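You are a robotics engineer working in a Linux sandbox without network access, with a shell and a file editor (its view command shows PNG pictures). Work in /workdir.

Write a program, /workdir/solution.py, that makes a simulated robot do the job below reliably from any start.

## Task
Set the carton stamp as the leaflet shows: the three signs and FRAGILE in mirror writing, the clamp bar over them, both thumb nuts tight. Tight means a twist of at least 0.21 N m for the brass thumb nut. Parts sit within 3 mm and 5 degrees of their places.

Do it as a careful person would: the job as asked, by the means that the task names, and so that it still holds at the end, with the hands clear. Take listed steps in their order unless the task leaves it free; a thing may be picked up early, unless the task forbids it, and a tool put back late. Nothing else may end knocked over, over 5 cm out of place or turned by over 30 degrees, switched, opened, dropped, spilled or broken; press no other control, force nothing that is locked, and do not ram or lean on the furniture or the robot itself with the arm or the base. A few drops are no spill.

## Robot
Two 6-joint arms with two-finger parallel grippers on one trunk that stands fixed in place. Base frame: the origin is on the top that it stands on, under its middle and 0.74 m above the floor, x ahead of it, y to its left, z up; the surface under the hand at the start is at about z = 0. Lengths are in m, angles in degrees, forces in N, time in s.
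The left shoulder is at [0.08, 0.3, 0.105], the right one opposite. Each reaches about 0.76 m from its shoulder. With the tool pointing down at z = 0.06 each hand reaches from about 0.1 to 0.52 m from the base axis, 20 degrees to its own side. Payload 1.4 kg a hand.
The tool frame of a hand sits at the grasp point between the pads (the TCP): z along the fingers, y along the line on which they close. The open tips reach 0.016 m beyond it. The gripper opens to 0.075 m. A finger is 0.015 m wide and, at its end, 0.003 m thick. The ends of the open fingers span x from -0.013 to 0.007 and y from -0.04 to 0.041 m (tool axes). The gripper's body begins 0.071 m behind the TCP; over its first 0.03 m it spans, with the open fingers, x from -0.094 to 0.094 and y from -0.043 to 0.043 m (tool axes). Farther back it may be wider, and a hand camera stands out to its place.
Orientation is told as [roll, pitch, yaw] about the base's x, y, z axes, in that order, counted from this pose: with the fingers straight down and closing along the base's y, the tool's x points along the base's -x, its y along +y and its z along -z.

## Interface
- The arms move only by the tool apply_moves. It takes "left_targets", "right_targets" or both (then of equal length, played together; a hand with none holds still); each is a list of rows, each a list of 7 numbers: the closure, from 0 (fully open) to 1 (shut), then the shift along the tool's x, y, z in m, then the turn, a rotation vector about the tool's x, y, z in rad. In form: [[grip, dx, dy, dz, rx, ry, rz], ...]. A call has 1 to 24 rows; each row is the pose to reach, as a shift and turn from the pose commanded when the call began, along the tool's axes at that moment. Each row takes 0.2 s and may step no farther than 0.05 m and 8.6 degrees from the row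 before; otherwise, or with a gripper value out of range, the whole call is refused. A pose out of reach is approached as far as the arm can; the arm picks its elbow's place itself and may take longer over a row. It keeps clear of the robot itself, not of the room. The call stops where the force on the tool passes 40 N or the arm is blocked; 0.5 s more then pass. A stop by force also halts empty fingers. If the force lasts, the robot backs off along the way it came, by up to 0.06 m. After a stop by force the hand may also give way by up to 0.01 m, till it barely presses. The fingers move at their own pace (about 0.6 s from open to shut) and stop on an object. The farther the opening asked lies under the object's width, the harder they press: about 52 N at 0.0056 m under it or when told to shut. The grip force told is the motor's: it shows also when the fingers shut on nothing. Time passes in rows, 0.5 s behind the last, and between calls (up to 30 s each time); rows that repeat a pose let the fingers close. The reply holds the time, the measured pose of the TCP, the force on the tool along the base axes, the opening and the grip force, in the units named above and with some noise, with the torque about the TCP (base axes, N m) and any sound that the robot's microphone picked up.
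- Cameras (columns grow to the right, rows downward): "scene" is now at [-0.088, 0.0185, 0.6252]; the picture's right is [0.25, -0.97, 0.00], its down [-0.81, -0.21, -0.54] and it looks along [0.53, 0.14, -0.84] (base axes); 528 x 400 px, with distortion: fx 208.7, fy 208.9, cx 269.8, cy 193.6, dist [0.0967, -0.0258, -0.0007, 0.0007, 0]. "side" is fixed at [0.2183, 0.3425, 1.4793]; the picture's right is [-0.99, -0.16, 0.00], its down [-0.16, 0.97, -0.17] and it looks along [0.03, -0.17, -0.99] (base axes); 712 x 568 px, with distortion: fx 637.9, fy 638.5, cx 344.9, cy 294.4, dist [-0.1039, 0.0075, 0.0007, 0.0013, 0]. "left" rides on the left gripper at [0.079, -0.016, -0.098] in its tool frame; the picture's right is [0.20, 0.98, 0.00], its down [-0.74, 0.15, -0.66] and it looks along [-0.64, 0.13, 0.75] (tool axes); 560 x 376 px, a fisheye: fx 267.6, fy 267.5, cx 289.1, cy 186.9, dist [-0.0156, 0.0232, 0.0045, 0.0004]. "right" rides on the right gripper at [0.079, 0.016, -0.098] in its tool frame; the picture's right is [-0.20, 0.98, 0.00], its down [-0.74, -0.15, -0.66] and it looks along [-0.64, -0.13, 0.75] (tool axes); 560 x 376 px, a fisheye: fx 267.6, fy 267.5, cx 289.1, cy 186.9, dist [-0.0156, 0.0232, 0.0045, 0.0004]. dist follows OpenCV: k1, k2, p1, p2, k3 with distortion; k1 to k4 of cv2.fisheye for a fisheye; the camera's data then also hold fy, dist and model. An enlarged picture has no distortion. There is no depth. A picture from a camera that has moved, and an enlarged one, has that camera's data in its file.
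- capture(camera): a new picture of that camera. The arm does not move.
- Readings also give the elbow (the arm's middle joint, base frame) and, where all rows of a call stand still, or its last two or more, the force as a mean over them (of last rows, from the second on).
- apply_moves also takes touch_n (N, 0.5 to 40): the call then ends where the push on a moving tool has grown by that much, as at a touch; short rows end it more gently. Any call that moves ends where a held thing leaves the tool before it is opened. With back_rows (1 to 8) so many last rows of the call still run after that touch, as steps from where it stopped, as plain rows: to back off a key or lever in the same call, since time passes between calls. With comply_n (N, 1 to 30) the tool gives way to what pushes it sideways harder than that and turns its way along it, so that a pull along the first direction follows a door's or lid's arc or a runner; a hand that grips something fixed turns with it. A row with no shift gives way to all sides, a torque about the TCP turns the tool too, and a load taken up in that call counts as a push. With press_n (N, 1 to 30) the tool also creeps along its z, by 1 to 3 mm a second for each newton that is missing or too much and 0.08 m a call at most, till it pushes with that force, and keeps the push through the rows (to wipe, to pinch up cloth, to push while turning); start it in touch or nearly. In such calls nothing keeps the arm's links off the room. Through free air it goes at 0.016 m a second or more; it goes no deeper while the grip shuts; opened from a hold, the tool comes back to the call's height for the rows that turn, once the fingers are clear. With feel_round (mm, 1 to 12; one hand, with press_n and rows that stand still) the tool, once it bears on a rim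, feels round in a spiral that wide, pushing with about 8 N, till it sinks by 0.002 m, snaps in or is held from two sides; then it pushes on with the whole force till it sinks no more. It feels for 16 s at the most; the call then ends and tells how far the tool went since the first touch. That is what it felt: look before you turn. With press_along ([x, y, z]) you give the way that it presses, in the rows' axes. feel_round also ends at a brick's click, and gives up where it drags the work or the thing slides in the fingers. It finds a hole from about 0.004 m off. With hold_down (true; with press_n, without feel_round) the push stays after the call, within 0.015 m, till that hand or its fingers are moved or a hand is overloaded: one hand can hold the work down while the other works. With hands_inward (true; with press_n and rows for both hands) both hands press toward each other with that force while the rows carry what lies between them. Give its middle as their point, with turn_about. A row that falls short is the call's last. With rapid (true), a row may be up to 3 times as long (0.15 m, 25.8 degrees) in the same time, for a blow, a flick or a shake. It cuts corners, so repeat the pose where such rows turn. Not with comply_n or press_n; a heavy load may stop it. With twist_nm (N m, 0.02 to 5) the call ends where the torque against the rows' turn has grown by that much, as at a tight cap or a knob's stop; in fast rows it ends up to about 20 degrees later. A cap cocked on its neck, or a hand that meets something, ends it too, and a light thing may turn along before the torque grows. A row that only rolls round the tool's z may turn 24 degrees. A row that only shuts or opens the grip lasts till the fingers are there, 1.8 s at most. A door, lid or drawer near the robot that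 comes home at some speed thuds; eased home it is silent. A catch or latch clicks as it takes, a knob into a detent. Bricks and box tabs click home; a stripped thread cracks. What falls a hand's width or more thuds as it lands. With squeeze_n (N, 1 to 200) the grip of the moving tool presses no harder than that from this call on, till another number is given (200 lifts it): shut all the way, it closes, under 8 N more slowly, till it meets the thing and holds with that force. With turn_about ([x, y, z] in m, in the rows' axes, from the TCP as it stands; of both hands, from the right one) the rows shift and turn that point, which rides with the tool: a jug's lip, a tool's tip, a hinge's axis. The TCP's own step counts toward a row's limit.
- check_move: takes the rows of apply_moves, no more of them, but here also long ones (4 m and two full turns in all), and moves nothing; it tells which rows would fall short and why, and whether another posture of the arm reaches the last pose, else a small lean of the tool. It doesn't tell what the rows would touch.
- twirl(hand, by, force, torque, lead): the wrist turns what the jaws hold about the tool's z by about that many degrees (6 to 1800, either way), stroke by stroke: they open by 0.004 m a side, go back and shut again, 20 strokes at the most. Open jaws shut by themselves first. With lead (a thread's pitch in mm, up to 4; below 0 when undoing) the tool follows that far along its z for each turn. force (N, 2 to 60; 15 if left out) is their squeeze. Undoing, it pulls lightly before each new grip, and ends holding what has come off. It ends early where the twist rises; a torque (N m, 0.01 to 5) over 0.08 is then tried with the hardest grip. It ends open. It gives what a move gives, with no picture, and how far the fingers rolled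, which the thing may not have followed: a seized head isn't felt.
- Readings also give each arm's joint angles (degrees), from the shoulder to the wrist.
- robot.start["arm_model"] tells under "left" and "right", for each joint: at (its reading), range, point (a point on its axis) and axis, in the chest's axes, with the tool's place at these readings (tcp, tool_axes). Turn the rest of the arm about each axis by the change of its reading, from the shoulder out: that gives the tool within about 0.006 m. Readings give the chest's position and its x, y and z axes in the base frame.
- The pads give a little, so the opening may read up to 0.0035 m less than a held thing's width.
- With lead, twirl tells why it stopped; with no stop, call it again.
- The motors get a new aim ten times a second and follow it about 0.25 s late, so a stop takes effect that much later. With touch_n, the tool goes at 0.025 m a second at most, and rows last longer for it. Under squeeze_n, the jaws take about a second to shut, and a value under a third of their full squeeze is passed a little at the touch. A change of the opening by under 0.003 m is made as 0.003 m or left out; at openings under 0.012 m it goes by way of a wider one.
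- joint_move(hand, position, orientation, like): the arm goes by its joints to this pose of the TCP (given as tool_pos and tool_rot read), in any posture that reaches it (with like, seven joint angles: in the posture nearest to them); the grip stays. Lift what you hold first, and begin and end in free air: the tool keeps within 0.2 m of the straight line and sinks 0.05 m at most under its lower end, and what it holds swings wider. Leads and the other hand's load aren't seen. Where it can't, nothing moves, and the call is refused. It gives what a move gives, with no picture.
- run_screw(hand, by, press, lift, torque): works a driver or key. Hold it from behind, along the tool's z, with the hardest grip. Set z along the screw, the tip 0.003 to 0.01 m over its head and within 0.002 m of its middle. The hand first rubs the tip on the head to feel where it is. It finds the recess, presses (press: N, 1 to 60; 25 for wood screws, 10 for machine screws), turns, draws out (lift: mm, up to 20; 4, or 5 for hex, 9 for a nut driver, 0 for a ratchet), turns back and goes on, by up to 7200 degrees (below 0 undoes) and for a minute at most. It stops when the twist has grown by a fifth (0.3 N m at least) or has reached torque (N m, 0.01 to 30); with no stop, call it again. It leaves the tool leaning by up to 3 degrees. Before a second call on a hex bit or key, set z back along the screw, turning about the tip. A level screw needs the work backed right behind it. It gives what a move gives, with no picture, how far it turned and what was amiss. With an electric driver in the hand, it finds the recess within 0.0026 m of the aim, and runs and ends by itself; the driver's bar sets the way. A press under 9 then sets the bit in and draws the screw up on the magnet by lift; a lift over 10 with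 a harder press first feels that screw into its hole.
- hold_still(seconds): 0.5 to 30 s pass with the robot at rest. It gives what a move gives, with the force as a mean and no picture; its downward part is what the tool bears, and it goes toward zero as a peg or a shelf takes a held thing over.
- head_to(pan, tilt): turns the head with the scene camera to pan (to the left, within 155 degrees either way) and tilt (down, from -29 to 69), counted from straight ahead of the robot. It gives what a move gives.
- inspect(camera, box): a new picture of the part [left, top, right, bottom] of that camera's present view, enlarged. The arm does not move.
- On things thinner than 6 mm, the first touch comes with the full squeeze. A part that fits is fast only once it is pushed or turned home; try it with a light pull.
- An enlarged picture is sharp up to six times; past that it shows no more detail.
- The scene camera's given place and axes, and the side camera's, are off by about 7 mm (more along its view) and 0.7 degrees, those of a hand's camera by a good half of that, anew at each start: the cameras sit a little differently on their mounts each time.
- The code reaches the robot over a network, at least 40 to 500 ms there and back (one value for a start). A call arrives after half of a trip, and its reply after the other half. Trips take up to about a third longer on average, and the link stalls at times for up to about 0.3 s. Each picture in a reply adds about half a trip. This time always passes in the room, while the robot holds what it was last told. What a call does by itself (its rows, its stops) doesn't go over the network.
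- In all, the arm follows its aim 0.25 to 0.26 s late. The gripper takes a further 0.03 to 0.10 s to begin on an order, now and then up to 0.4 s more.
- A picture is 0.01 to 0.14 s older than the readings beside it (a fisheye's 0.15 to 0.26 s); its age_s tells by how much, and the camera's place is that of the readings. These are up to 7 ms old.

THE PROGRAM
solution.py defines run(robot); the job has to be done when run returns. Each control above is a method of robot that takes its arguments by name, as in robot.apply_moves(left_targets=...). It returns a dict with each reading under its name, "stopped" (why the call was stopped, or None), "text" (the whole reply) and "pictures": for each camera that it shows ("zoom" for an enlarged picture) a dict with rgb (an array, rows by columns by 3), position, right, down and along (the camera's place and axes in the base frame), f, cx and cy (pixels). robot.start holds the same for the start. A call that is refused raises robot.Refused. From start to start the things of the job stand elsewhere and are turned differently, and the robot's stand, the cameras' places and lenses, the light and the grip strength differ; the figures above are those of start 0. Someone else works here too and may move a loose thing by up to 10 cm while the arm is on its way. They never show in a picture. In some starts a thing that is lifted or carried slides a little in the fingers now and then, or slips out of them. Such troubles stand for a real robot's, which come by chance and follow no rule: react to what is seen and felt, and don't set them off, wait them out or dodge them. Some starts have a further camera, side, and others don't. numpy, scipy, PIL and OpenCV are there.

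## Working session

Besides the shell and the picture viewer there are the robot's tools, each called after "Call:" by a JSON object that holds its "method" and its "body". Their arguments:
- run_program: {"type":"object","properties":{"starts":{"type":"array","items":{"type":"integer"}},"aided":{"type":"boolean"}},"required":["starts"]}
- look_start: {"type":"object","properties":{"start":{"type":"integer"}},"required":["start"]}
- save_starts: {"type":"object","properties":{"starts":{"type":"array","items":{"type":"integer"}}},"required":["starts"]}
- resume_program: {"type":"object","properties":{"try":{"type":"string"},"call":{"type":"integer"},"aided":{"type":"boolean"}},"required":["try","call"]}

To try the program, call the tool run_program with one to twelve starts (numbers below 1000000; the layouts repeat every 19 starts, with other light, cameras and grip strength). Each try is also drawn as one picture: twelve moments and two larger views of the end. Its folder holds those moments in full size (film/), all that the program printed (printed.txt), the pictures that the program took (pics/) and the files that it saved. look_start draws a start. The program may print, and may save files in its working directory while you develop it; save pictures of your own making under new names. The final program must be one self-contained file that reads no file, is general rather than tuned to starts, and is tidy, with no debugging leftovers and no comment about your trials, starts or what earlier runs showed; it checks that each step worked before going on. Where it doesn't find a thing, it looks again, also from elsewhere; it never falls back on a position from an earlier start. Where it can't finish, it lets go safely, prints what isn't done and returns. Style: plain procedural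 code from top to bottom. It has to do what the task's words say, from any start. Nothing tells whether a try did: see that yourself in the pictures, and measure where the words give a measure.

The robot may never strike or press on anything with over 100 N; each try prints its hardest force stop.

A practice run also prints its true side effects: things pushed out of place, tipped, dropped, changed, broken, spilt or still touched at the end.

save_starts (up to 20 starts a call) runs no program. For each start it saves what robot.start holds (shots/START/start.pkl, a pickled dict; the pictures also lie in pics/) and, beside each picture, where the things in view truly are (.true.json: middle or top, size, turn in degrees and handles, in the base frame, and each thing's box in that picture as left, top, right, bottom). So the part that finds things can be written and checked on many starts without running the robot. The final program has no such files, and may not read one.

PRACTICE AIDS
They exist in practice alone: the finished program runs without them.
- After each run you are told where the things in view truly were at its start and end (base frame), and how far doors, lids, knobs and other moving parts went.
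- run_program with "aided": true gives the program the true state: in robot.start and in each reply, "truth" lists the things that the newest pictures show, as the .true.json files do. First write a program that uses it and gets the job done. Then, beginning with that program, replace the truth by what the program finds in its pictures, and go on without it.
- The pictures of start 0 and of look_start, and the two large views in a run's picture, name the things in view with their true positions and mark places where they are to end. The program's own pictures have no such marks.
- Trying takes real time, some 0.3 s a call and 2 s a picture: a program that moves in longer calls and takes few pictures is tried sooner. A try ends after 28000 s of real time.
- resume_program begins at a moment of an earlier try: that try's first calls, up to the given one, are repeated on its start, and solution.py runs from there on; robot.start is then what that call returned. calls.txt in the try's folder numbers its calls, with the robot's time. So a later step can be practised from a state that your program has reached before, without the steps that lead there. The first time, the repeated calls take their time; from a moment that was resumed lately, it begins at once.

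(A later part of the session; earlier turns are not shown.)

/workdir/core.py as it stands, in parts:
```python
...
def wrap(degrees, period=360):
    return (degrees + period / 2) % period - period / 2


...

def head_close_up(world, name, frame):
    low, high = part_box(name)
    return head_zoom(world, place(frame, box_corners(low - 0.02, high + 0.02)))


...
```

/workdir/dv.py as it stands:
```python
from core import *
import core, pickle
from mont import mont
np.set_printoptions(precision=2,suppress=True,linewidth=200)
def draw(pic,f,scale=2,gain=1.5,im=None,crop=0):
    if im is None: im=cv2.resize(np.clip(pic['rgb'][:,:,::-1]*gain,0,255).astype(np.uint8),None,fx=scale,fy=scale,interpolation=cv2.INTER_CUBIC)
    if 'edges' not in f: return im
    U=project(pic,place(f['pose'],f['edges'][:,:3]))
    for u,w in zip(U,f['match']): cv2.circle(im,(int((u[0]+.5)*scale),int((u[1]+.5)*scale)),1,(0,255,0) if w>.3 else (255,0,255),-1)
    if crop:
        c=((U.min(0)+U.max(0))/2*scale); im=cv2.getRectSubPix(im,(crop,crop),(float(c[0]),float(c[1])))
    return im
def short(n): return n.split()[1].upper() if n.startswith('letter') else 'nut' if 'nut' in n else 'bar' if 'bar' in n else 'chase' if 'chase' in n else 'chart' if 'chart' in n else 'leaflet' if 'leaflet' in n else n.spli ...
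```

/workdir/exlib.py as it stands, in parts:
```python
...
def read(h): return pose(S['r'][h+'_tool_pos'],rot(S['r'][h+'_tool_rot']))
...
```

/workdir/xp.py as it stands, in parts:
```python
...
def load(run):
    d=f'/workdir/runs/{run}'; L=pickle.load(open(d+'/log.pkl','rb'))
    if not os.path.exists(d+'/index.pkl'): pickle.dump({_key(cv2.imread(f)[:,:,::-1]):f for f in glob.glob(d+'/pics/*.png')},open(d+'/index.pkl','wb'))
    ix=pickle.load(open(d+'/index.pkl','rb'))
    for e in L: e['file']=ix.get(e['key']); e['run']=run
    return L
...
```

Call:
{"method": "run_program", "body": {"starts": [125,126,127,128,129,130,131,132,133,134]}}

```text
start 125: the program ran to its end; ended at 1449 s after 846 calls; force stops 0; side effects: none; picture: runs/047_start125/film.png
truly, at the start (base frame, m): letter f type block middle [0.502, 0.205, 0.014], turned -171.0 degrees; letter r type block middle [0.237, 0.162, 0.014], turned 179.0 degrees; letter a type block middle [0.179, 0.293, 0.014], turned -169.0 degrees; letter g type block middle [0.326, 0.181, 0.014], turned -167.0 degrees; letter i type block middle [0.265, 0.359, 0.014], turned -8.0 degrees; letter l type block middle [0.42, 0.052, 0.014], turned 83.0 degrees; letter e type block middle [0.375, 0.265, 0.014], turned 21.0 degrees; arrows type block middle [0.346, -0.361, 0.014], turned -39.0 degrees; umbrella type block middle [0.153, -0.358, 0.014], turned 96.0 degrees; glass type block middle [0.461, -0.23, 0.014], turned -52.0 degrees; clamp bar middle [0.492, -0.024, 0.009], turned 84.0 degrees; brass thumb nut middle [0.367, -0.248, 0.006], turned 26.0 degrees; brass thumb nut middle [0.212, -0.243, 0.006], turned 25.0 degrees; letter k type block middle [0.407, 0.31, 0.014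], turned -90.0 degrees; letter p type block middle [0.275, 0.244, 0.014], turned 0.0 degrees; type setting chart middle [0.672, -0.282, 0.107], turned -95.0 degrees
truly, at the end (base frame, m): letter f type block middle [0.294, -0.126, 0.019], turned -90.0 degrees; letter r type block middle [0.294, -0.1, 0.019], turned -90.0 degrees; letter a type block middle [0.294, -0.075, 0.019], turned -90.0 degrees; letter g type block middle [0.294, -0.049, 0.019], turned -90.0 degrees; letter i type block middle [0.294, -0.024, 0.019], turned -90.0 degrees; letter l type block middle [0.294, 0.001, 0.019], turned -90.0 degrees; letter e type block middle [0.294, 0.026, 0.019], turned -90.0 degrees; arrows type block middle [0.353, -0.108, 0.019], turned -90.0 degrees; umbrella type block middle [0.353, -0.05, 0.019], turned -90.0 degrees; glass type block middle [0.353, 0.008, 0.019], turned -90.0 degrees; clamp bar middle [0.32, -0.049, 0.022], turned 90.0 degrees; brass thumb nut middle [0.32, 0.078, 0.025], turned 50.0 degrees; brass thumb nut middle [0.32, -0.178, 0.025], turned 31.0 degrees; letter p type block middle [0.275, 0.244, 0.014], turned 0.0 degrees; letter k type block middle [0.407, 0.31, 0.014], turned -90.0 degrees
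The stamp is set.

start 126: the program ran to its end; ended at 1413 s after 765 calls; force stops 0; side effects: none; picture: runs/047_start126/film.png
truly, at the start (base frame, m): letter f type block middle [0.187, 0.151, 0.014], turned -111.0 degrees; letter r type block middle [0.194, -0.023, 0.014], turned -100.0 degrees; letter a type block middle [0.276, 0.297, 0.014], turned -92.0 degrees; letter g type block middle [0.483, 0.276, 0.014], turned 23.0 degrees; letter i type block middle [0.496, 0.063, 0.014], turned -151.0 degrees; letter l type block middle [0.345, 0.308, 0.014], turned -133.0 degrees; letter e type block middle [0.437, 0.214, 0.014], turned 6.0 degrees; arrows type block middle [0.17, -0.311, 0.014], turned -92.0 degrees; umbrella type block middle [0.14, -0.085, 0.014], turned 90.0 degrees; glass type block middle [0.288, -0.511, 0.014], turned -82.0 degrees; clamp bar middle [0.416, 0.034, 0.009], turned -90.0 degrees; brass thumb nut middle [0.352, -0.305, 0.006], turned 45.0 degrees; brass thumb nut middle [0.362, -0.377, 0.006], turned -66.0 degrees; letter k type block middle [0.407, 0.31, 0.014], turned -90.0 degrees; letter p type block middle [0.275, 0.244, 0.014], turned 0.0 degrees; type setting chart middle [0.623, -0.304, 0.107], turned -75.0 degrees
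truly, at the end (base frame, m): letter f type block middle [0.294, -0.126, 0.019], turned -90.0 degrees; letter r type block middle [0.294, -0.101, 0.019], turned -90.0 degrees; letter a type block middle [0.294, -0.075, 0.019], turned -90.0 degrees; letter g type block middle [0.294, -0.05, 0.019], turned -90.0 degrees; letter i type block middle [0.294, -0.024, 0.019], turned 90.0 degrees; letter l type block middle [0.294, 0.001, 0.019], turned -90.0 degrees; letter e type block middle [0.294, 0.026, 0.019], turned -90.0 degrees; arrows type block middle [0.353, -0.108, 0.019], turned -90.0 degrees; umbrella type block middle [0.353, -0.05, 0.019], turned -90.0 degrees; glass type block middle [0.353, 0.008, 0.019], turned -90.0 degrees; clamp bar middle [0.319, -0.049, 0.022], turned -90.0 degrees; brass thumb nut middle [0.32, -0.178, 0.025], turned 148.0 degrees; brass thumb nut middle [0.32, 0.078, 0.025], turned -36.0 degrees; letter p type block middle [0.275, 0.244, 0.014], turned 0.0 degrees; letter k type block middle [0.407, 0.31, 0.014], turned -90.0 degrees
The stamp is set.

start 127: the program ran to its end; ended at 1378 s after 690 calls; force stops 0; side effects: none; picture: runs/047_start127/film.png
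truly, at the start (base frame, m): letter f type block middle [0.409, 0.238, 0.014], turned -67.0 degrees; letter r type block middle [0.361, 0.48, 0.014], turned 163.0 degrees; letter a type block middle [0.37, 0.364, 0.014], turned 153.0 degrees; letter g type block middle [0.379, 0.307, 0.014], turned -34.0 degrees; letter i type block middle [0.43, 0.002, 0.014], turned 52.0 degrees; letter l type block middle [0.182, 0.276, 0.014], turned -64.0 degrees; letter e type block middle [0.272, 0.23, 0.014], turned 77.0 degrees; arrows type block middle [0.085, -0.123, 0.014], turned -8.0 degrees; umbrella type block middle [0.324, -0.263, 0.014], turned -99.0 degrees; glass type block middle [0.216, -0.06, 0.014], turned 30.0 degrees; clamp bar middle [0.498, 0.244, 0.009], turned -86.0 degrees; brass thumb nut middle [0.405, -0.268, 0.006], turned -168.0 degrees; brass thumb nut middle [0.276, -0.358, 0.006], turned 149.0 degrees; letter k type block middle [0.407, 0.41, 0.014], turned -90.0 degrees; letter p type block middle [0.275, 0.344, 0.014], turned 0.0 degrees; type setting chart middle [0.594, -0.163, 0.107], turned -87.0 degrees
truly, at the end (base frame, m): letter f type block middle [0.294, -0.026, 0.019], turned -90.0 degrees; letter r type block middle [0.294, 0.0, 0.019], turned -90.0 degrees; letter a type block middle [0.294, 0.025, 0.019], turned -90.0 degrees; letter g type block middle [0.294, 0.05, 0.019], turned -90.0 degrees; letter i type block middle [0.294, 0.076, 0.019], turned 90.0 degrees; letter l type block middle [0.294, 0.101, 0.019], turned -91.0 degrees; letter e type block middle [0.294, 0.126, 0.019], turned -91.0 degrees; arrows type block middle [0.352, -0.008, 0.019], turned -90.0 degrees; umbrella type block middle [0.353,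 0.05, 0.019], turned -90.0 degrees; glass type block middle [0.353, 0.108, 0.019], turned -91.0 degrees; clamp bar middle [0.319, 0.05, 0.022], turned -90.0 degrees; brass thumb nut middle [0.32, 0.178, 0.025], turned -143.0 degrees; brass thumb nut middle [0.32, -0.078, 0.025], turned -106.0 degrees; letter p type block middle [0.275, 0.344, 0.014], turned 0.0 degrees; letter k type block middle [0.407, 0.41, 0.014], turned -90.0 degrees
The stamp is set.

start 128: the program ran to its end; ended at 1489 s after 654 calls; force stops 0; side effects: none; picture: runs/047_start128/film.png
truly, at the start (base frame, m): letter f type block middle [0.172, 0.003, 0.014], turned 48.0 degrees; letter r type block middle [0.225, 0.216, 0.014], turned -25.0 degrees; letter a type block middle [0.261, 0.292, 0.014], turned -78.0 degrees; letter g type block middle [0.345, 0.268, 0.014], turned -118.0 degrees; letter i type block middle [0.314, 0.399, 0.014], turned -161.0 degrees; letter l type block middle [0.298, 0.488, 0.014], turned -3.0 degrees; letter e type block middle [0.411, 0.3, 0.014], turned -22.0 degrees; arrows type block middle [0.41, -0.16, 0.014], turned -174.0 degrees; umbrella type block middle [0.527, -0.35, 0.014], turned -97.0 degrees; glass type block middle [0.526, -0.109, 0.014], turned 43.0 degrees; clamp bar middle [0.437, 0.031, 0.009], turned -96.0 degrees; brass thumb nut middle [0.2, -0.304, 0.006], turned -171.0 degrees; brass thumb nut middle [0.22, -0.203, 0.006], turned -69.0 degrees; letter k type block middle [0.407, 0.41, 0.014], turned -90.0 degrees; letter p type block middle [0.275, 0.344, 0.014], turned 0.0 degrees; carton stamp leaflet middle [0.602, 0.263, 0.133], turned -88.0 degrees
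truly, at the end (base frame, m): letter f type block middle [0.294, -0.026, 0.019], turned -90.0 degrees; letter r type block middle [0.294, 0.0, 0.019], turned -90.0 degrees; letter a type block middle [0.294, 0.025, 0.019], turned -90.0 degrees; letter g type block middle [0.294, 0.05, 0.019], turned -90.0 degrees; letter i type block middle [0.294, 0.076, 0.019], turned 89.0 degrees; letter l type block middle [0.294, 0.101, 0.019], turned -90.0 degrees; letter e type block middle [0.294, 0.126, 0.019], turned -90.0 degrees; arrows type block middle [0.353, -0.008, 0.019], turned -90.0 degrees; umbrella type block middle [0.353, 0.05, 0.019], turned -90.0 degrees; glass type block middle [0.353, 0.108, 0.019], turned -90.0 degrees; clamp bar middle [0.32, 0.051, 0.022], turned -90.0 degrees; brass thumb nut middle [0.32, -0.078, 0.025], turned -103.0 degrees; brass thumb nut middle [0.32, 0.178, 0.025], turned -23.0 degrees; letter p type block middle [0.275, 0.344, 0.014], turned 0.0 degrees; letter k type block middle [0.407, 0.41, 0.014], turned -90.0 degrees
The stamp is set.

start 129: the program ran to its end; ended at 1584 s after 747 calls; force stops 0; side effects: none; picture: runs/047_start129/film.png
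truly, at the start (base frame, m): letter f type block middle [0.365, 0.208, 0.014], turned -25.0 degrees; letter r type block middle [0.149, 0.073, 0.014], turned 81.0 degrees; letter a type block middle [0.212, 0.064, 0.014], turned 7.0 degrees; letter g type block middle [0.321, 0.409, 0.014], turned 138.0 degrees; letter i type block middle [0.332, 0.156, 0.014], turned 101.0 degrees; letter l type block middle [0.392, 0.264, 0.014], turned -134.0 degrees; letter e type block middle [0.154, 0.139, 0.014], turned -129.0 degrees; arrows type block middle [0.364, -0.388, 0.014], turned 126.0 degrees; umbrella type block middle [0.236, -0.249, 0.014], turned -168.0 degrees; glass type block middle [0.484, -0.353, 0.014], turned 164.0 degrees; clamp bar middle [0.471, 0.045, 0.009], turned -104.0 degrees; brass thumb nut middle [0.319, -0.316, 0.006], turned -26.0 degrees; brass thumb nut middle [0.444, -0.269, 0.006], turned 142.0 degrees; letter k type block middle [0.407, 0.31, 0.014], turned -90.0 degrees; letter p type block middle [0.275, 0.244, 0.014], turned 0.0 degrees; type setting chart middle [0.643, -0.31, 0.107], turned -100.0 degrees
truly, at the end (base frame, m): letter f type block middle [0.294, -0.127, 0.019], turned -90.0 degrees; letter r type block middle [0.294, -0.101, 0.019], turned -90.0 degrees; letter a type block middle [0.294, -0.076, 0.019], turned -90.0 degrees; letter g type block middle [0.294, -0.05, 0.019], turned -90.0 degrees; letter i type block middle [0.294, -0.025, 0.019], turned 90.0 degrees; letter l type block middle [0.294, 0.001, 0.019], turned -90.0 degrees; letter e type block middle [0.293, 0.026, 0.019], turned -90.0 degrees; arrows type block middle [0.353, -0.108, 0.019], turned -90.0 degrees; umbrella type block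 middle [0.353, -0.05, 0.019], turned -90.0 degrees; glass type block middle [0.352, 0.008, 0.019], turned -90.0 degrees; clamp bar middle [0.32, -0.049, 0.022], turned -90.0 degrees; brass thumb nut middle [0.319, -0.178, 0.025], turned 60.0 degrees; brass thumb nut middle [0.32, 0.078, 0.025], turned -152.0 degrees; letter p type block middle [0.275, 0.244, 0.014], turned 0.0 degrees; letter k type block middle [0.407, 0.31, 0.014], turned -90.0 degrees
The stamp is set.

start 130: the program ran to its end; ended at 1612 s after 752 calls; force stops 0; side effects: none; picture: runs/047_start130/film.png
truly, at the start (base frame, m): letter f type block middle [0.154, 0.062, 0.014], turned -35.0 degrees; letter r type block middle [0.193, 0.176, 0.014], turned -155.0 degrees; letter a type block middle [0.306, 0.168, 0.014], turned 149.0 degrees; letter g type block middle [0.447, 0.264, 0.014], turned 50.0 degrees; letter i type block middle [0.371, 0.22, 0.014], turned 107.0 degrees; letter l type block middle [0.235, 0.296, 0.014], turned -168.0 degrees; letter e type block middle [0.406, 0.363, 0.014], turned -64.0 degrees; arrows type block middle [0.186, -0.321, 0.014], turned -8.0 degrees; umbrella type block middle [0.224, -0.455, 0.014], turned 82.0 degrees; glass type block middle [0.179, -0.154, 0.014], turned 78.0 degrees; clamp bar middle [0.436, 0.016, 0.009], turned -88.0 degrees; brass thumb nut middle [0.436, -0.163, 0.006], turned -129.0 degrees; brass thumb nut middle [0.493, -0.431, 0.006], turned -148.0 degrees; letter k type block middle [0.407, 0.31, 0.014], turned -90.0 degrees; letter p type block middle [0.275, 0.244, 0.014], turned 0.0 degrees; type setting chart middle [0.624, -0.314, 0.107], turned -90.0 degrees
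truly, at the end (base frame, m): letter f type block middle [0.294, -0.126, 0.019], turned -90.0 degrees; letter r type block middle [0.294, -0.101, 0.019], turned -90.0 degrees; letter a type block middle [0.294, -0.075, 0.019], turned -90.0 degrees; letter g type block middle [0.294, -0.05, 0.019], turned -91.0 degrees; letter i type block middle [0.294, -0.025, 0.019], turned 89.0 degrees; letter l type block middle [0.294, 0.001, 0.019], turned -89.0 degrees; letter e type block middle [0.294, 0.026, 0.019], turned -91.0 degrees; arrows type block middle [0.353, -0.108, 0.019], turned -90.0 degrees; umbrella type block middle [0.352, -0.05, 0.019], turned -90.0 degrees; glass type block middle [0.353, 0.008, 0.019], turned -90.0 degrees; clamp bar middle [0.319, -0.049, 0.022], turned -90.0 degrees; brass thumb nut middle [0.32, 0.078, 0.025], turned -98.0 degrees; brass thumb nut middle [0.32, -0.178, 0.025], turned -150.0 degrees; letter p type block middle [0.275, 0.244, 0.014], turned 0.0 degrees; letter k type block middle [0.407, 0.31, 0.014], turned -90.0 degrees
The stamp is set.

start 131: the program ran to its end; ended at 1409 s after 755 calls; force stops 0; side effects: none; picture: runs/047_start131/film.png
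truly, at the start (base frame, m): letter f type block middle [0.154, 0.397, 0.014], turned 117.0 degrees; letter r type block middle [0.499, 0.282, 0.014], turned -112.0 degrees; letter a type block middle [0.394, 0.248, 0.014], turned -54.0 degrees; letter g type block middle [0.199, 0.138, 0.014], turned -97.0 degrees; letter i type block middle [0.414, 0.51, 0.014], turned -62.0 degrees; letter l type block middle [0.333, 0.333, 0.014], turned 164.0 degrees; letter e type block middle [0.339, 0.271, 0.014], turned -53.0 degrees; arrows type block middle [0.345, -0.284, 0.014], turned 157.0 degrees; umbrella type block middle [0.249, -0.164, 0.014], turned -49.0 degrees; glass type block middle [0.172, -0.113, 0.014], turned 116.0 degrees; clamp bar middle [0.449, -0.022, 0.009], turned -83.0 degrees; brass thumb nut middle [0.132, -0.24, 0.006], turned -75.0 degrees; brass thumb nut middle [0.332, -0.183, 0.006], turned -47.0 degrees; letter k type block middle [0.407, 0.41, 0.014], turned -90.0 degrees; letter p type block middle [0.275, 0.344, 0.014], turned 0.0 degrees; carton stamp leaflet middle [0.638, 0.258, 0.133], turned -91.0 degrees
truly, at the end (base frame, m): letter f type block middle [0.294, -0.026, 0.019], turned -90.0 degrees; letter r type block middle [0.294, -0.001, 0.019], turned -90.0 degrees; letter a type block middle [0.294, 0.024, 0.019], turned -90.0 degrees; letter g type block middle [0.294, 0.05, 0.019], turned -90.0 degrees; letter i type block middle [0.294, 0.075, 0.019], turned 90.0 degrees; letter l type block middle [0.294, 0.101, 0.019], turned -90.0 degrees; letter e type block middle [0.294, 0.126, 0.019], turned -90.0 degrees; arrows type block middle [0.352, -0.008, 0.019], turned -90.0 degrees; umbrella type block middle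 [0.353, 0.05, 0.019], turned -90.0 degrees; glass type block middle [0.353, 0.108, 0.019], turned -90.0 degrees; clamp bar middle [0.319, 0.05, 0.022], turned -90.0 degrees; brass thumb nut middle [0.32, 0.178, 0.025], turned -52.0 degrees; brass thumb nut middle [0.32, -0.078, 0.025], turned 73.0 degrees; letter p type block middle [0.275, 0.344, 0.014], turned 0.0 degrees; letter k type block middle [0.407, 0.41, 0.014], turned -90.0 degrees
The stamp is set.

start 132: the program ran to its end; ended at 1444 s after 740 calls; force stops 0; side effects: none; picture: runs/047_start132/film.png
truly, at the start (base frame, m): letter f type block middle [0.392, 0.104, 0.014], turned 54.0 degrees; letter r type block middle [0.352, 0.203, 0.014], turned -158.0 degrees; letter a type block middle [0.183, 0.137, 0.014], turned -72.0 degrees; letter g type block middle [0.328, 0.046, 0.014], turned -141.0 degrees; letter i type block middle [0.176, 0.008, 0.014], turned 60.0 degrees; letter l type block middle [0.207, 0.193, 0.014], turned -21.0 degrees; letter e type block middle [0.452, 0.123, 0.014], turned 47.0 degrees; arrows type block middle [0.191, -0.456, 0.014], turned 13.0 degrees; umbrella type block middle [0.114, -0.435, 0.014], turned 35.0 degrees; glass type block middle [0.521, -0.238, 0.014], turned -114.0 degrees; clamp bar middle [0.434, -0.152, 0.009], turned -94.0 degrees; brass thumb nut middle [0.443, -0.365, 0.006], turned 77.0 degrees; brass thumb nut middle [0.178, -0.221, 0.006], turned 126.0 degrees; letter k type block middle [0.407, 0.21, 0.014], turned -90.0 degrees; iron type chase middle [0.327, -0.15, 0.015], turned -90.0 degrees; letter p type block middle [0.275, 0.144, 0.014], turned 0.0 degrees
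truly, at the end (base frame, m): letter f type block middle [0.294, -0.226, 0.019], turned -90.0 degrees; letter r type block middle [0.294, -0.2, 0.019], turned -90.0 degrees; letter a type block middle [0.294, -0.175, 0.019], turned -90.0 degrees; letter g type block middle [0.294, -0.15, 0.019], turned -90.0 degrees; letter i type block middle [0.294, -0.124, 0.019], turned 90.0 degrees; letter l type block middle [0.294, -0.099, 0.019], turned -90.0 degrees; letter e type block middle [0.294, -0.074, 0.019], turned -90.0 degrees; arrows type block middle [0.352, -0.207, 0.019], turned -90.0 degrees; umbrella type block middle [0.353, -0.149, 0.019], turned -90.0 degrees; glass type block middle [0.353, -0.091, 0.019], turned -90.0 degrees; clamp bar middle [0.319, -0.15, 0.022], turned -90.0 degrees; brass thumb nut middle [0.32, -0.278, 0.025], turned 66.0 degrees; brass thumb nut middle [0.32, -0.022, 0.025], turned 141.0 degrees; letter p type block middle [0.275, 0.144, 0.014], turned 0.0 degrees; letter k type block middle [0.407, 0.21, 0.014], turned -90.0 degrees; iron type chase middle [0.327, -0.15, 0.015], turned -90.0 degrees
The stamp is set.

start 133: the program ran to its end; ended at 1638 s after 878 calls; force stops 0; side effects: none; picture: runs/047_start133/film.png
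truly, at the start (base frame, m): letter f type block middle [0.148, 0.128, 0.014], turned -49.0 degrees; letter r type block middle [0.13, 0.456, 0.014], turned 25.0 degrees; letter a type block middle [0.195, 0.023, 0.014], turned 166.0 degrees; letter g type block middle [0.347, 0.342, 0.014], turned 139.0 degrees; letter i type block middle [0.323, 0.413, 0.014], turned -68.0 degrees; letter l type block middle [0.272, 0.543, 0.014], turned 63.0 degrees; letter e type block middle [0.176, 0.076, 0.014], turned -52.0 degrees; arrows type block middle [0.393, -0.163, 0.014], turned -64.0 degrees; umbrella type block middle [0.349, -0.242, 0.014], turned -53.0 degrees; glass type block middle [0.468, -0.153, 0.014], turned 13.0 degrees; clamp bar middle [0.441, 0.171, 0.009], turned -99.0 degrees; brass thumb nut middle [0.286, -0.329, 0.006], turned 134.0 degrees; brass thumb nut middle [0.195, -0.188, 0.006], turned -70.0 degrees; letter k type block middle [0.407, 0.41, 0.014], turned -90.0 degrees; letter p type block middle [0.275, 0.344, 0.014], turned 0.0 degrees; carton stamp leaflet middle [0.635, 0.263, 0.133], turned -99.0 degrees
truly, at the end (base frame, m): letter f type block middle [0.294, -0.026, 0.019], turned -90.0 degrees; letter r type block middle [0.294, 0.0, 0.019], turned -90.0 degrees; letter a type block middle [0.294, 0.024, 0.019], turned -90.0 degrees; letter g type block middle [0.294, 0.05, 0.019], turned -90.0 degrees; letter i type block middle [0.294, 0.076, 0.019], turned 89.0 degrees; letter l type block middle [0.294, 0.101, 0.019], turned -90.0 degrees; letter e type block middle [0.294, 0.127, 0.019], turned -90.0 degrees; arrows type block middle [0.353, -0.008, 0.019], turned -90.0 degrees; umbrella type block middle [0.353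, 0.05, 0.019], turned -90.0 degrees; glass type block middle [0.353, 0.108, 0.019], turned -91.0 degrees; clamp bar middle [0.32, 0.051, 0.022], turned -90.0 degrees; brass thumb nut middle [0.32, -0.078, 0.025], turned -107.0 degrees; brass thumb nut middle [0.32, 0.178, 0.025], turned -21.0 degrees; letter p type block middle [0.275, 0.344, 0.014], turned 0.0 degrees; letter k type block middle [0.407, 0.41, 0.014], turned -90.0 degrees
The stamp is set.

start 134: the program ran to its end; ended at 1394 s after 730 calls; force stops 0; side effects: none; picture: runs/047_start134/film.png
truly, at the start (base frame, m): letter f type block middle [0.471, 0.623, 0.014], turned 81.0 degrees; letter r type block middle [0.197, 0.236, 0.014], turned 105.0 degrees; letter a type block middle [0.256, 0.49, 0.014], turned -152.0 degrees; letter g type block middle [0.12, 0.635, 0.014], turned -117.0 degrees; letter i type block middle [0.353, 0.551, 0.014], turned -20.0 degrees; letter l type block middle [0.11, 0.525, 0.014], turned 135.0 degrees; letter e type block middle [0.428, 0.533, 0.014], turned -117.0 degrees; arrows type block middle [0.343, -0.114, 0.014], turned 42.0 degrees; umbrella type block middle [0.449, 0.039, 0.014], turned -6.0 degrees; glass type block middle [0.341, -0.027, 0.014], turned 138.0 degrees; clamp bar middle [0.459, 0.262, 0.009], turned -93.0 degrees; brass thumb nut middle [0.309, 0.037, 0.006], turned -167.0 degrees; brass thumb nut middle [0.192, 0.119, 0.006], turned 91.0 degrees; letter p type block middle [0.275, 0.544, 0.014], turned 0.0 degrees; letter k type block middle [0.407, 0.61, 0.014], turned -90.0 degrees; type setting chart middle [0.623, 0.024, 0.107], turned -78.0 degrees
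truly, at the end (base frame, m): letter f type block middle [0.294, 0.173, 0.019], turned -90.0 degrees; letter r type block middle [0.294, 0.199, 0.019], turned -91.0 degrees; letter a type block middle [0.294, 0.224, 0.019], turned -90.0 degrees; letter g type block middle [0.294, 0.25, 0.019], turned -91.0 degrees; letter i type block middle [0.294, 0.275, 0.019], turned 90.0 degrees; letter l type block middle [0.294, 0.301, 0.019], turned -90.0 degrees; letter e type block middle [0.294, 0.326, 0.019], turned -90.0 degrees; arrows type block middle [0.353, 0.192, 0.019], turned -90.0 degrees; umbrella type block middle [0.353, 0.25, 0.019], turned -90.0 degrees; glass type block middle [0.353, 0.308, 0.019], turned -90.0 degrees; clamp bar middle [0.319, 0.25, 0.022], turned -90.0 degrees; brass thumb nut middle [0.32, 0.122, 0.025], turned -120.0 degrees; brass thumb nut middle [0.32, 0.378, 0.025], turned -160.0 degrees; letter p type block middle [0.275, 0.544, 0.014], turned 0.0 degrees; letter k type block middle [0.407, 0.61, 0.014], turned -90.0 degrees; iron type chase middle [0.327, 0.25, 0.015], turned -90.0 degrees
The stamp is set.
```

```bash
cd /workdir; for d in runs/047_start*; do echo $d jm=$(grep -c joint_move $d/calls.txt) head=$(grep -c head_to $d/calls.txt) $(grep joint_move $d/calls.txt | cut -d' ' -f1 | tr '\n' ' '); done
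cat > t39.py <<'E'
from xp import *
ims=[]
for run in ['041_start%d'%k for k in range(70,82)]:
    es=[e for e in load(run) if e['name']=='I' and e['by']=='close_up' and e['file']]
    for e in es[:1]:
        T=[t for t in (e['truth'] or []) if 'letter i' in t['name']]
        im=cv2.resize(np.clip(cv2.imread(e['file'])*1.5,0,255).astype(np.uint8),(320,320))
        if T:
            yaw=[v for k,v in T[0].items() if 'turn' in k][0]; c=np.array(T[0]['centre']); d=e['pic']['eye'][:3,3]-c
            cv2.putText(im,'from %d'%wrap(np.degrees(np.arctan2(d[1],d[0]))-yaw),(5,22),0,.7,(0,255,255),2)
        ims.append(im)
ims=(ims+[ims[0]*0]*12)[:12]
cv2.imwrite('v/a.png',np.vstack([np.hstack(ims[k:k+4]) for k in (0,4,8)]))
E
python3 t39.py; grep -h "wrench" runs/041_start*/trace.txt runs/038_start*/trace.txt | awk '{print $NF}' | sort -n | sed -n '1,3p;$p'
```

```text
runs/047_start125 jm=4 head=1 1 3 670 829
runs/047_start126 jm=4 head=1 1 3 536 749
runs/047_start127 jm=4 head=1 1 3 507 672
runs/047_start128 jm=4 head=1 1 3 456 637
runs/047_start129 jm=4 head=1 1 3 594 728
runs/047_start130 jm=4 head=1 1 3 537 735
runs/047_start131 jm=4 head=1 1 3 521 736
runs/047_start132 jm=4 head=2 1 3 588 722
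runs/047_start133 jm=4 head=2 1 3 618 862
runs/047_start134 jm=4 head=2 1 3 554 714
0.12
0.51
0.51
0.63Traceback (most recent call last):
  File "/workdir/t39.py", line 9, in <module>
    yaw=[v for k,v in T[0].items() if 'turn' in k][0]; c=np.array(T[0]['centre']); d=e['pic']['eye'][:3,3]-c
        ~~~~~~~~~~~~~~~~~~~~~~~~~~~~~~~~~~~~~~~~~~^^^
IndexError: list index out of range
```

View /workdir/v/a.png

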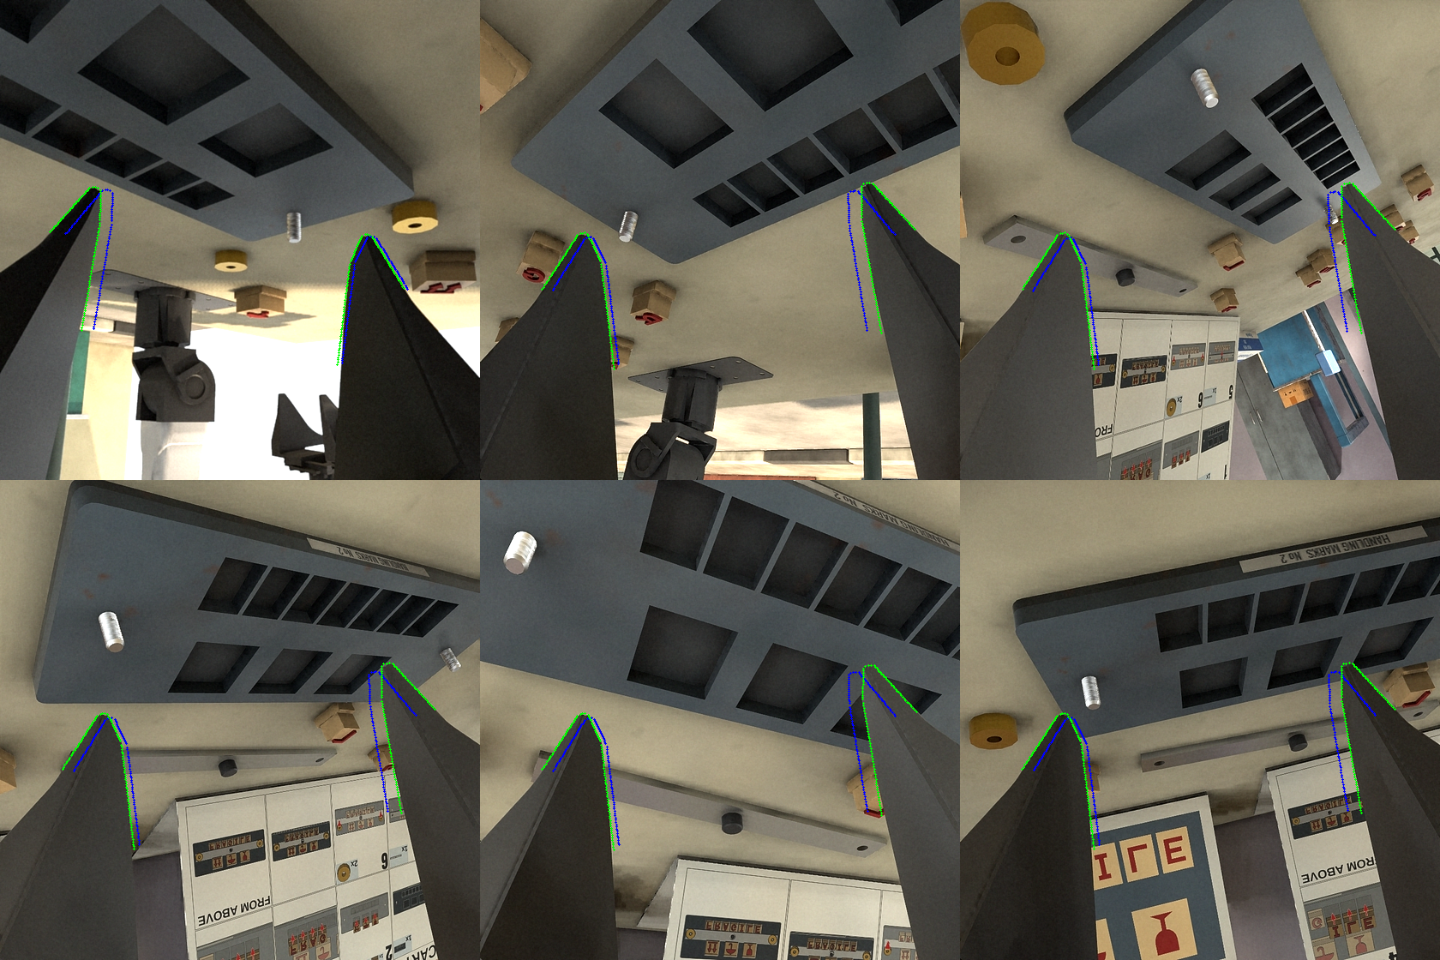

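```bash
cd /workdir && python3 - <<'E'
from xp import *
ims=[]
for run in ['041_start%d'%k for k in range(70,82)]:
    es=[e for e in load(run) if e['name']=='I' and e['by']=='close_up' and e['file']]
    for e in es[:1]:
        T=[t for t in (e['truth'] or []) if 'letter i' in t['name']]
        im=cv2.resize(np.clip(cv2.imread(e['file'])*1.5,0,255).astype(np.uint8),(320,320))
        if T:
            if not ims: print(T[0])
            yaw=[v for k,v in T[0].items() if 'yaw' in k or 'deg' in k][0]; c=np.array(T[0]['centre']); d=e['pic']['eye'][:3,3]-c
            cv2.putText(im,'from %d'%wrap(np.degrees(np.arctan2(d[1],d[0]))-yaw),(5,22),0,.7,(0,255,255),2)
        ims.append(im)
ims=(ims+[ims[0]*0]*12)[:12]
cv2.imwrite('v/i.png',np.vstack([np.hstack(ims[k:k+4]) for k in (0,4,8)]))
E
grep -H -A4 "wrench.* 0.12" runs/041_start*/trace.txt runs/038_start*/trace.txt | cut -c1-140; grep -H "wrench" runs/041_start73/trace.txt; grep -c -i truth solution.py
```

```text
{'name': 'letter i type block', 'centre': [0.43, 0.002, 0.014], 'size': [0.022, 0.03, 0.028], 'yaw': 52.0, 'tilt': 0, 'foot_top_z': [0.0, 0.028]}
runs/041_start73/trace.txt:[722 1278] wrench 36 0.12
runs/041_start73/trace.txt-[727 1285]   nut 0.71 [310.2  76.2  22.3] 0.7
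runs/041_start73/trace.txt-[727 1285]   grip [-1.3 -0.   0.3]
runs/041_start73/trace.txt-[735 1308]   nut 0.64 [310.4  76.4  21.6] 0.6
runs/041_start73/trace.txt-[735 1308]   grip [-1.6 -0.6  0.1]
runs/041_start73/trace.txt:[576 985] wrench 18 0.54
runs/041_start73/trace.txt:[722 1278] wrench 36 0.12
runs/041_start73/trace.txt:[759 1352] wrench 16 0.52
0
```

Call:
{"method": "run_program", "body": {"starts": [77,70,25,28], "aided": true}}

```text
start 77: the program ran to its end; ended at 1298 s after 602 calls; force stops 0; side effects: none; picture: runs/048_start77/film.png
truly, at the start (base frame, m): letter f type block middle [0.471, 0.623, 0.014], turned 81.0 degrees; letter r type block middle [0.197, 0.236, 0.014], turned 105.0 degrees; letter a type block middle [0.256, 0.49, 0.014], turned -152.0 degrees; letter g type block middle [0.12, 0.635, 0.014], turned -117.0 degrees; letter i type block middle [0.353, 0.551, 0.014], turned -20.0 degrees; letter l type block middle [0.11, 0.525, 0.014], turned 135.0 degrees; letter e type block middle [0.428, 0.533, 0.014], turned -117.0 degrees; arrows type block middle [0.343, -0.114, 0.014], turned 42.0 degrees; umbrella type block middle [0.449, 0.039, 0.014], turned -6.0 degrees; glass type block middle [0.341, -0.027, 0.014], turned 138.0 degrees; clamp bar middle [0.459, 0.262, 0.009], turned -93.0 degrees; brass thumb nut middle [0.309, 0.037, 0.006], turned -167.0 degrees; brass thumb nut middle [0.192, 0.119, 0.006], turned 91.0 degrees; letter p type block middle [0.275, 0.544, 0.014], turned 0.0 degrees; letter k type block middle [0.407, 0.61, 0.014], turned -90.0 degrees; type setting chart middle [0.623, 0.024, 0.107], turned -78.0 degrees
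truly, at the end (base frame, m): letter f type block middle [0.294, 0.173, 0.019], turned -90.0 degrees; letter r type block middle [0.294, 0.199, 0.019], turned -90.0 degrees; letter a type block middle [0.294, 0.224, 0.019], turned -90.0 degrees; letter g type block middle [0.294, 0.25, 0.019], turned -90.0 degrees; letter i type block middle [0.294, 0.275, 0.019], turned 90.0 degrees; letter l type block middle [0.294, 0.301, 0.019], turned -90.0 degrees; letter e type block middle [0.294, 0.326, 0.019], turned -90.0 degrees; arrows type block middle [0.353, 0.192, 0.019], turned -90.0 degrees; umbrella type block middle [0.353, 0.25, 0.019], turned -90.0 degrees; glass type block middle [0.353, 0.308, 0.019], turned -89.0 degrees; clamp bar middle [0.319, 0.249, 0.022], turned -90.0 degrees; brass thumb nut middle [0.32, 0.122, 0.025], turned -120.0 degrees; brass thumb nut middle [0.32, 0.378, 0.025], turned -159.0 degrees; letter p type block middle [0.275, 0.544, 0.014], turned 0.0 degrees; letter k type block middle [0.407, 0.61, 0.014], turned -90.0 degrees; iron type chase middle [0.327, 0.25, 0.015], turned -90.0 degrees
The stamp is set.

start 70: the program ran to its end; ended at 1310 s after 667 calls; force stops 0; side effects: none; picture: runs/048_start70/film.png
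truly, at the start (base frame, m): letter f type block middle [0.409, 0.238, 0.014], turned -67.0 degrees; letter r type block middle [0.361, 0.48, 0.014], turned 163.0 degrees; letter a type block middle [0.37, 0.364, 0.014], turned 153.0 degrees; letter g type block middle [0.379, 0.307, 0.014], turned -34.0 degrees; letter i type block middle [0.43, 0.002, 0.014], turned 52.0 degrees; letter l type block middle [0.182, 0.276, 0.014], turned -64.0 degrees; letter e type block middle [0.272, 0.23, 0.014], turned 77.0 degrees; arrows type block middle [0.085, -0.123, 0.014], turned -8.0 degrees; umbrella type block middle [0.324, -0.263, 0.014], turned -99.0 degrees; glass type block middle [0.216, -0.06, 0.014], turned 30.0 degrees; clamp bar middle [0.498, 0.244, 0.009], turned -86.0 degrees; brass thumb nut middle [0.405, -0.268, 0.006], turned -168.0 degrees; brass thumb nut middle [0.276, -0.358, 0.006], turned 149.0 degrees; letter k type block middle [0.407, 0.41, 0.014], turned -90.0 degrees; letter p type block middle [0.275, 0.344, 0.014], turned 0.0 degrees; type setting chart middle [0.594, -0.163, 0.107], turned -87.0 degrees
truly, at the end (base frame, m): letter f type block middle [0.294, -0.026, 0.019], turned -90.0 degrees; letter r type block middle [0.294, 0.0, 0.019], turned -90.0 degrees; letter a type block middle [0.294, 0.025, 0.019], turned -91.0 degrees; letter g type block middle [0.294, 0.05, 0.019], turned -91.0 degrees; letter i type block middle [0.294, 0.076, 0.019], turned 90.0 degrees; letter l type block middle [0.294, 0.101, 0.019], turned -90.0 degrees; letter e type block middle [0.294, 0.126, 0.019], turned -90.0 degrees; arrows type block middle [0.353, -0.008, 0.019], turned -90.0 degrees; umbrella type block middle [0.353,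 0.05, 0.019], turned -90.0 degrees; glass type block middle [0.353, 0.108, 0.019], turned -90.0 degrees; clamp bar middle [0.32, 0.049, 0.022], turned -90.0 degrees; brass thumb nut middle [0.32, 0.178, 0.025], turned -112.0 degrees; brass thumb nut middle [0.32, -0.078, 0.025], turned -105.0 degrees; letter p type block middle [0.275, 0.344, 0.014], turned 0.0 degrees; letter k type block middle [0.407, 0.41, 0.014], turned -90.0 degrees
The stamp is set.

start 25: the program ran to its end; ended at 1364 s after 716 calls; force stops 0; side effects: none; picture: runs/048_start25/film.png
truly, at the start (base frame, m): letter f type block middle [0.507, 0.051, 0.014], turned -133.0 degrees; letter r type block middle [0.331, 0.313, 0.014], turned 105.0 degrees; letter a type block middle [0.389, 0.206, 0.014], turned -48.0 degrees; letter g type block middle [0.461, 0.236, 0.014], turned 108.0 degrees; letter i type block middle [0.15, 0.019, 0.014], turned -160.0 degrees; letter l type block middle [0.464, 0.312, 0.014], turned 65.0 degrees; letter e type block middle [0.259, 0.2, 0.014], turned -81.0 degrees; arrows type block middle [0.485, -0.235, 0.014], turned 8.0 degrees; umbrella type block middle [0.183, -0.394, 0.014], turned 69.0 degrees; glass type block middle [0.174, -0.086, 0.014], turned -7.0 degrees; clamp bar middle [0.435, -0.014, 0.009], turned 95.0 degrees; brass thumb nut middle [0.499, -0.096, 0.006], turned -27.0 degrees; brass thumb nut middle [0.331, -0.431, 0.006], turned 53.0 degrees; letter k type block middle [0.407, 0.31, 0.014], turned -90.0 degrees; letter p type block middle [0.275, 0.244, 0.014], turned 0.0 degrees; type setting chart middle [0.664, -0.292, 0.107], turned -82.0 degrees
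truly, at the end (base frame, m): letter f type block middle [0.294, -0.126, 0.019], turned -90.0 degrees; letter r type block middle [0.294, -0.101, 0.019], turned -90.0 degrees; letter a type block middle [0.294, -0.076, 0.019], turned -90.0 degrees; letter g type block middle [0.294, -0.05, 0.019], turned -90.0 degrees; letter i type block middle [0.294, -0.024, 0.019], turned -90.0 degrees; letter l type block middle [0.294, 0.001, 0.019], turned -90.0 degrees; letter e type block middle [0.294, 0.026, 0.019], turned -90.0 degrees; arrows type block middle [0.353, -0.108, 0.019], turned -90.0 degrees; umbrella type block middle [0.353, -0.05, 0.019], turned -90.0 degrees; glass type block middle [0.353, 0.008, 0.019], turned -90.0 degrees; clamp bar middle [0.319, -0.049, 0.022], turned 90.0 degrees; brass thumb nut middle [0.32, 0.078, 0.025], turned -6.0 degrees; brass thumb nut middle [0.32, -0.178, 0.025], turned 149.0 degrees; letter p type block middle [0.275, 0.244, 0.014], turned 0.0 degrees; letter k type block middle [0.407, 0.31, 0.014], turned -90.0 degrees
The stamp is set.

start 28: the program ran to its end; ended at 1877 s after 901 calls; force stops 0; side effects: none; picture: runs/048_start28/film.png
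truly, at the start (base frame, m): letter f type block middle [0.385, 0.241, 0.014], turned 152.0 degrees; letter r type block middle [0.173, 0.459, 0.014], turned 153.0 degrees; letter a type block middle [0.139, 0.233, 0.014], turned -92.0 degrees; letter g type block middle [0.314, 0.27, 0.014], turned -158.0 degrees; letter i type block middle [0.495, 0.43, 0.014], turned -159.0 degrees; letter l type block middle [0.435, 0.301, 0.014], turned -61.0 degrees; letter e type block middle [0.215, 0.38, 0.014], turned -38.0 degrees; arrows type block middle [0.207, -0.268, 0.014], turned -63.0 degrees; umbrella type block middle [0.197, -0.119, 0.014], turned 125.0 degrees; glass type block middle [0.316, -0.247, 0.014], turned -15.0 degrees; clamp bar middle [0.489, 0.0, 0.009], turned 81.0 degrees; brass thumb nut middle [0.362, -0.144, 0.006], turned 17.0 degrees; brass thumb nut middle [0.22, -0.028, 0.006], turned -114.0 degrees; letter k type block middle [0.407, 0.41, 0.014], turned -90.0 degrees; letter p type block middle [0.275, 0.344, 0.014], turned 0.0 degrees; type setting chart middle [0.624, -0.193, 0.107], turned -90.0 degrees
truly, at the end (base frame, m): letter f type block middle [0.294, -0.026, 0.019], turned -90.0 degrees; letter r type block middle [0.294, 0.0, 0.019], turned -90.0 degrees; letter a type block middle [0.294, 0.024, 0.019], turned -90.0 degrees; letter g type block middle [0.294, 0.05, 0.019], turned -90.0 degrees; letter i type block middle [0.294, 0.075, 0.019], turned 90.0 degrees; letter l type block middle [0.294, 0.101, 0.019], turned -90.0 degrees; letter e type block middle [0.294, 0.126, 0.019], turned -90.0 degrees; arrows type block middle [0.352, -0.008, 0.019], turned -90.0 degrees; umbrella type block middle [0.353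, 0.05, 0.019], turned -90.0 degrees; glass type block middle [0.353, 0.108, 0.019], turned -90.0 degrees; clamp bar middle [0.32, 0.05, 0.022], turned 90.0 degrees; brass thumb nut middle [0.32, 0.178, 0.025], turned 69.0 degrees; brass thumb nut middle [0.32, -0.078, 0.025], turned -14.0 degrees; letter p type block middle [0.275, 0.344, 0.014], turned 0.0 degrees; letter k type block middle [0.407, 0.41, 0.014], turned -90.0 degrees
The stamp is set.
```

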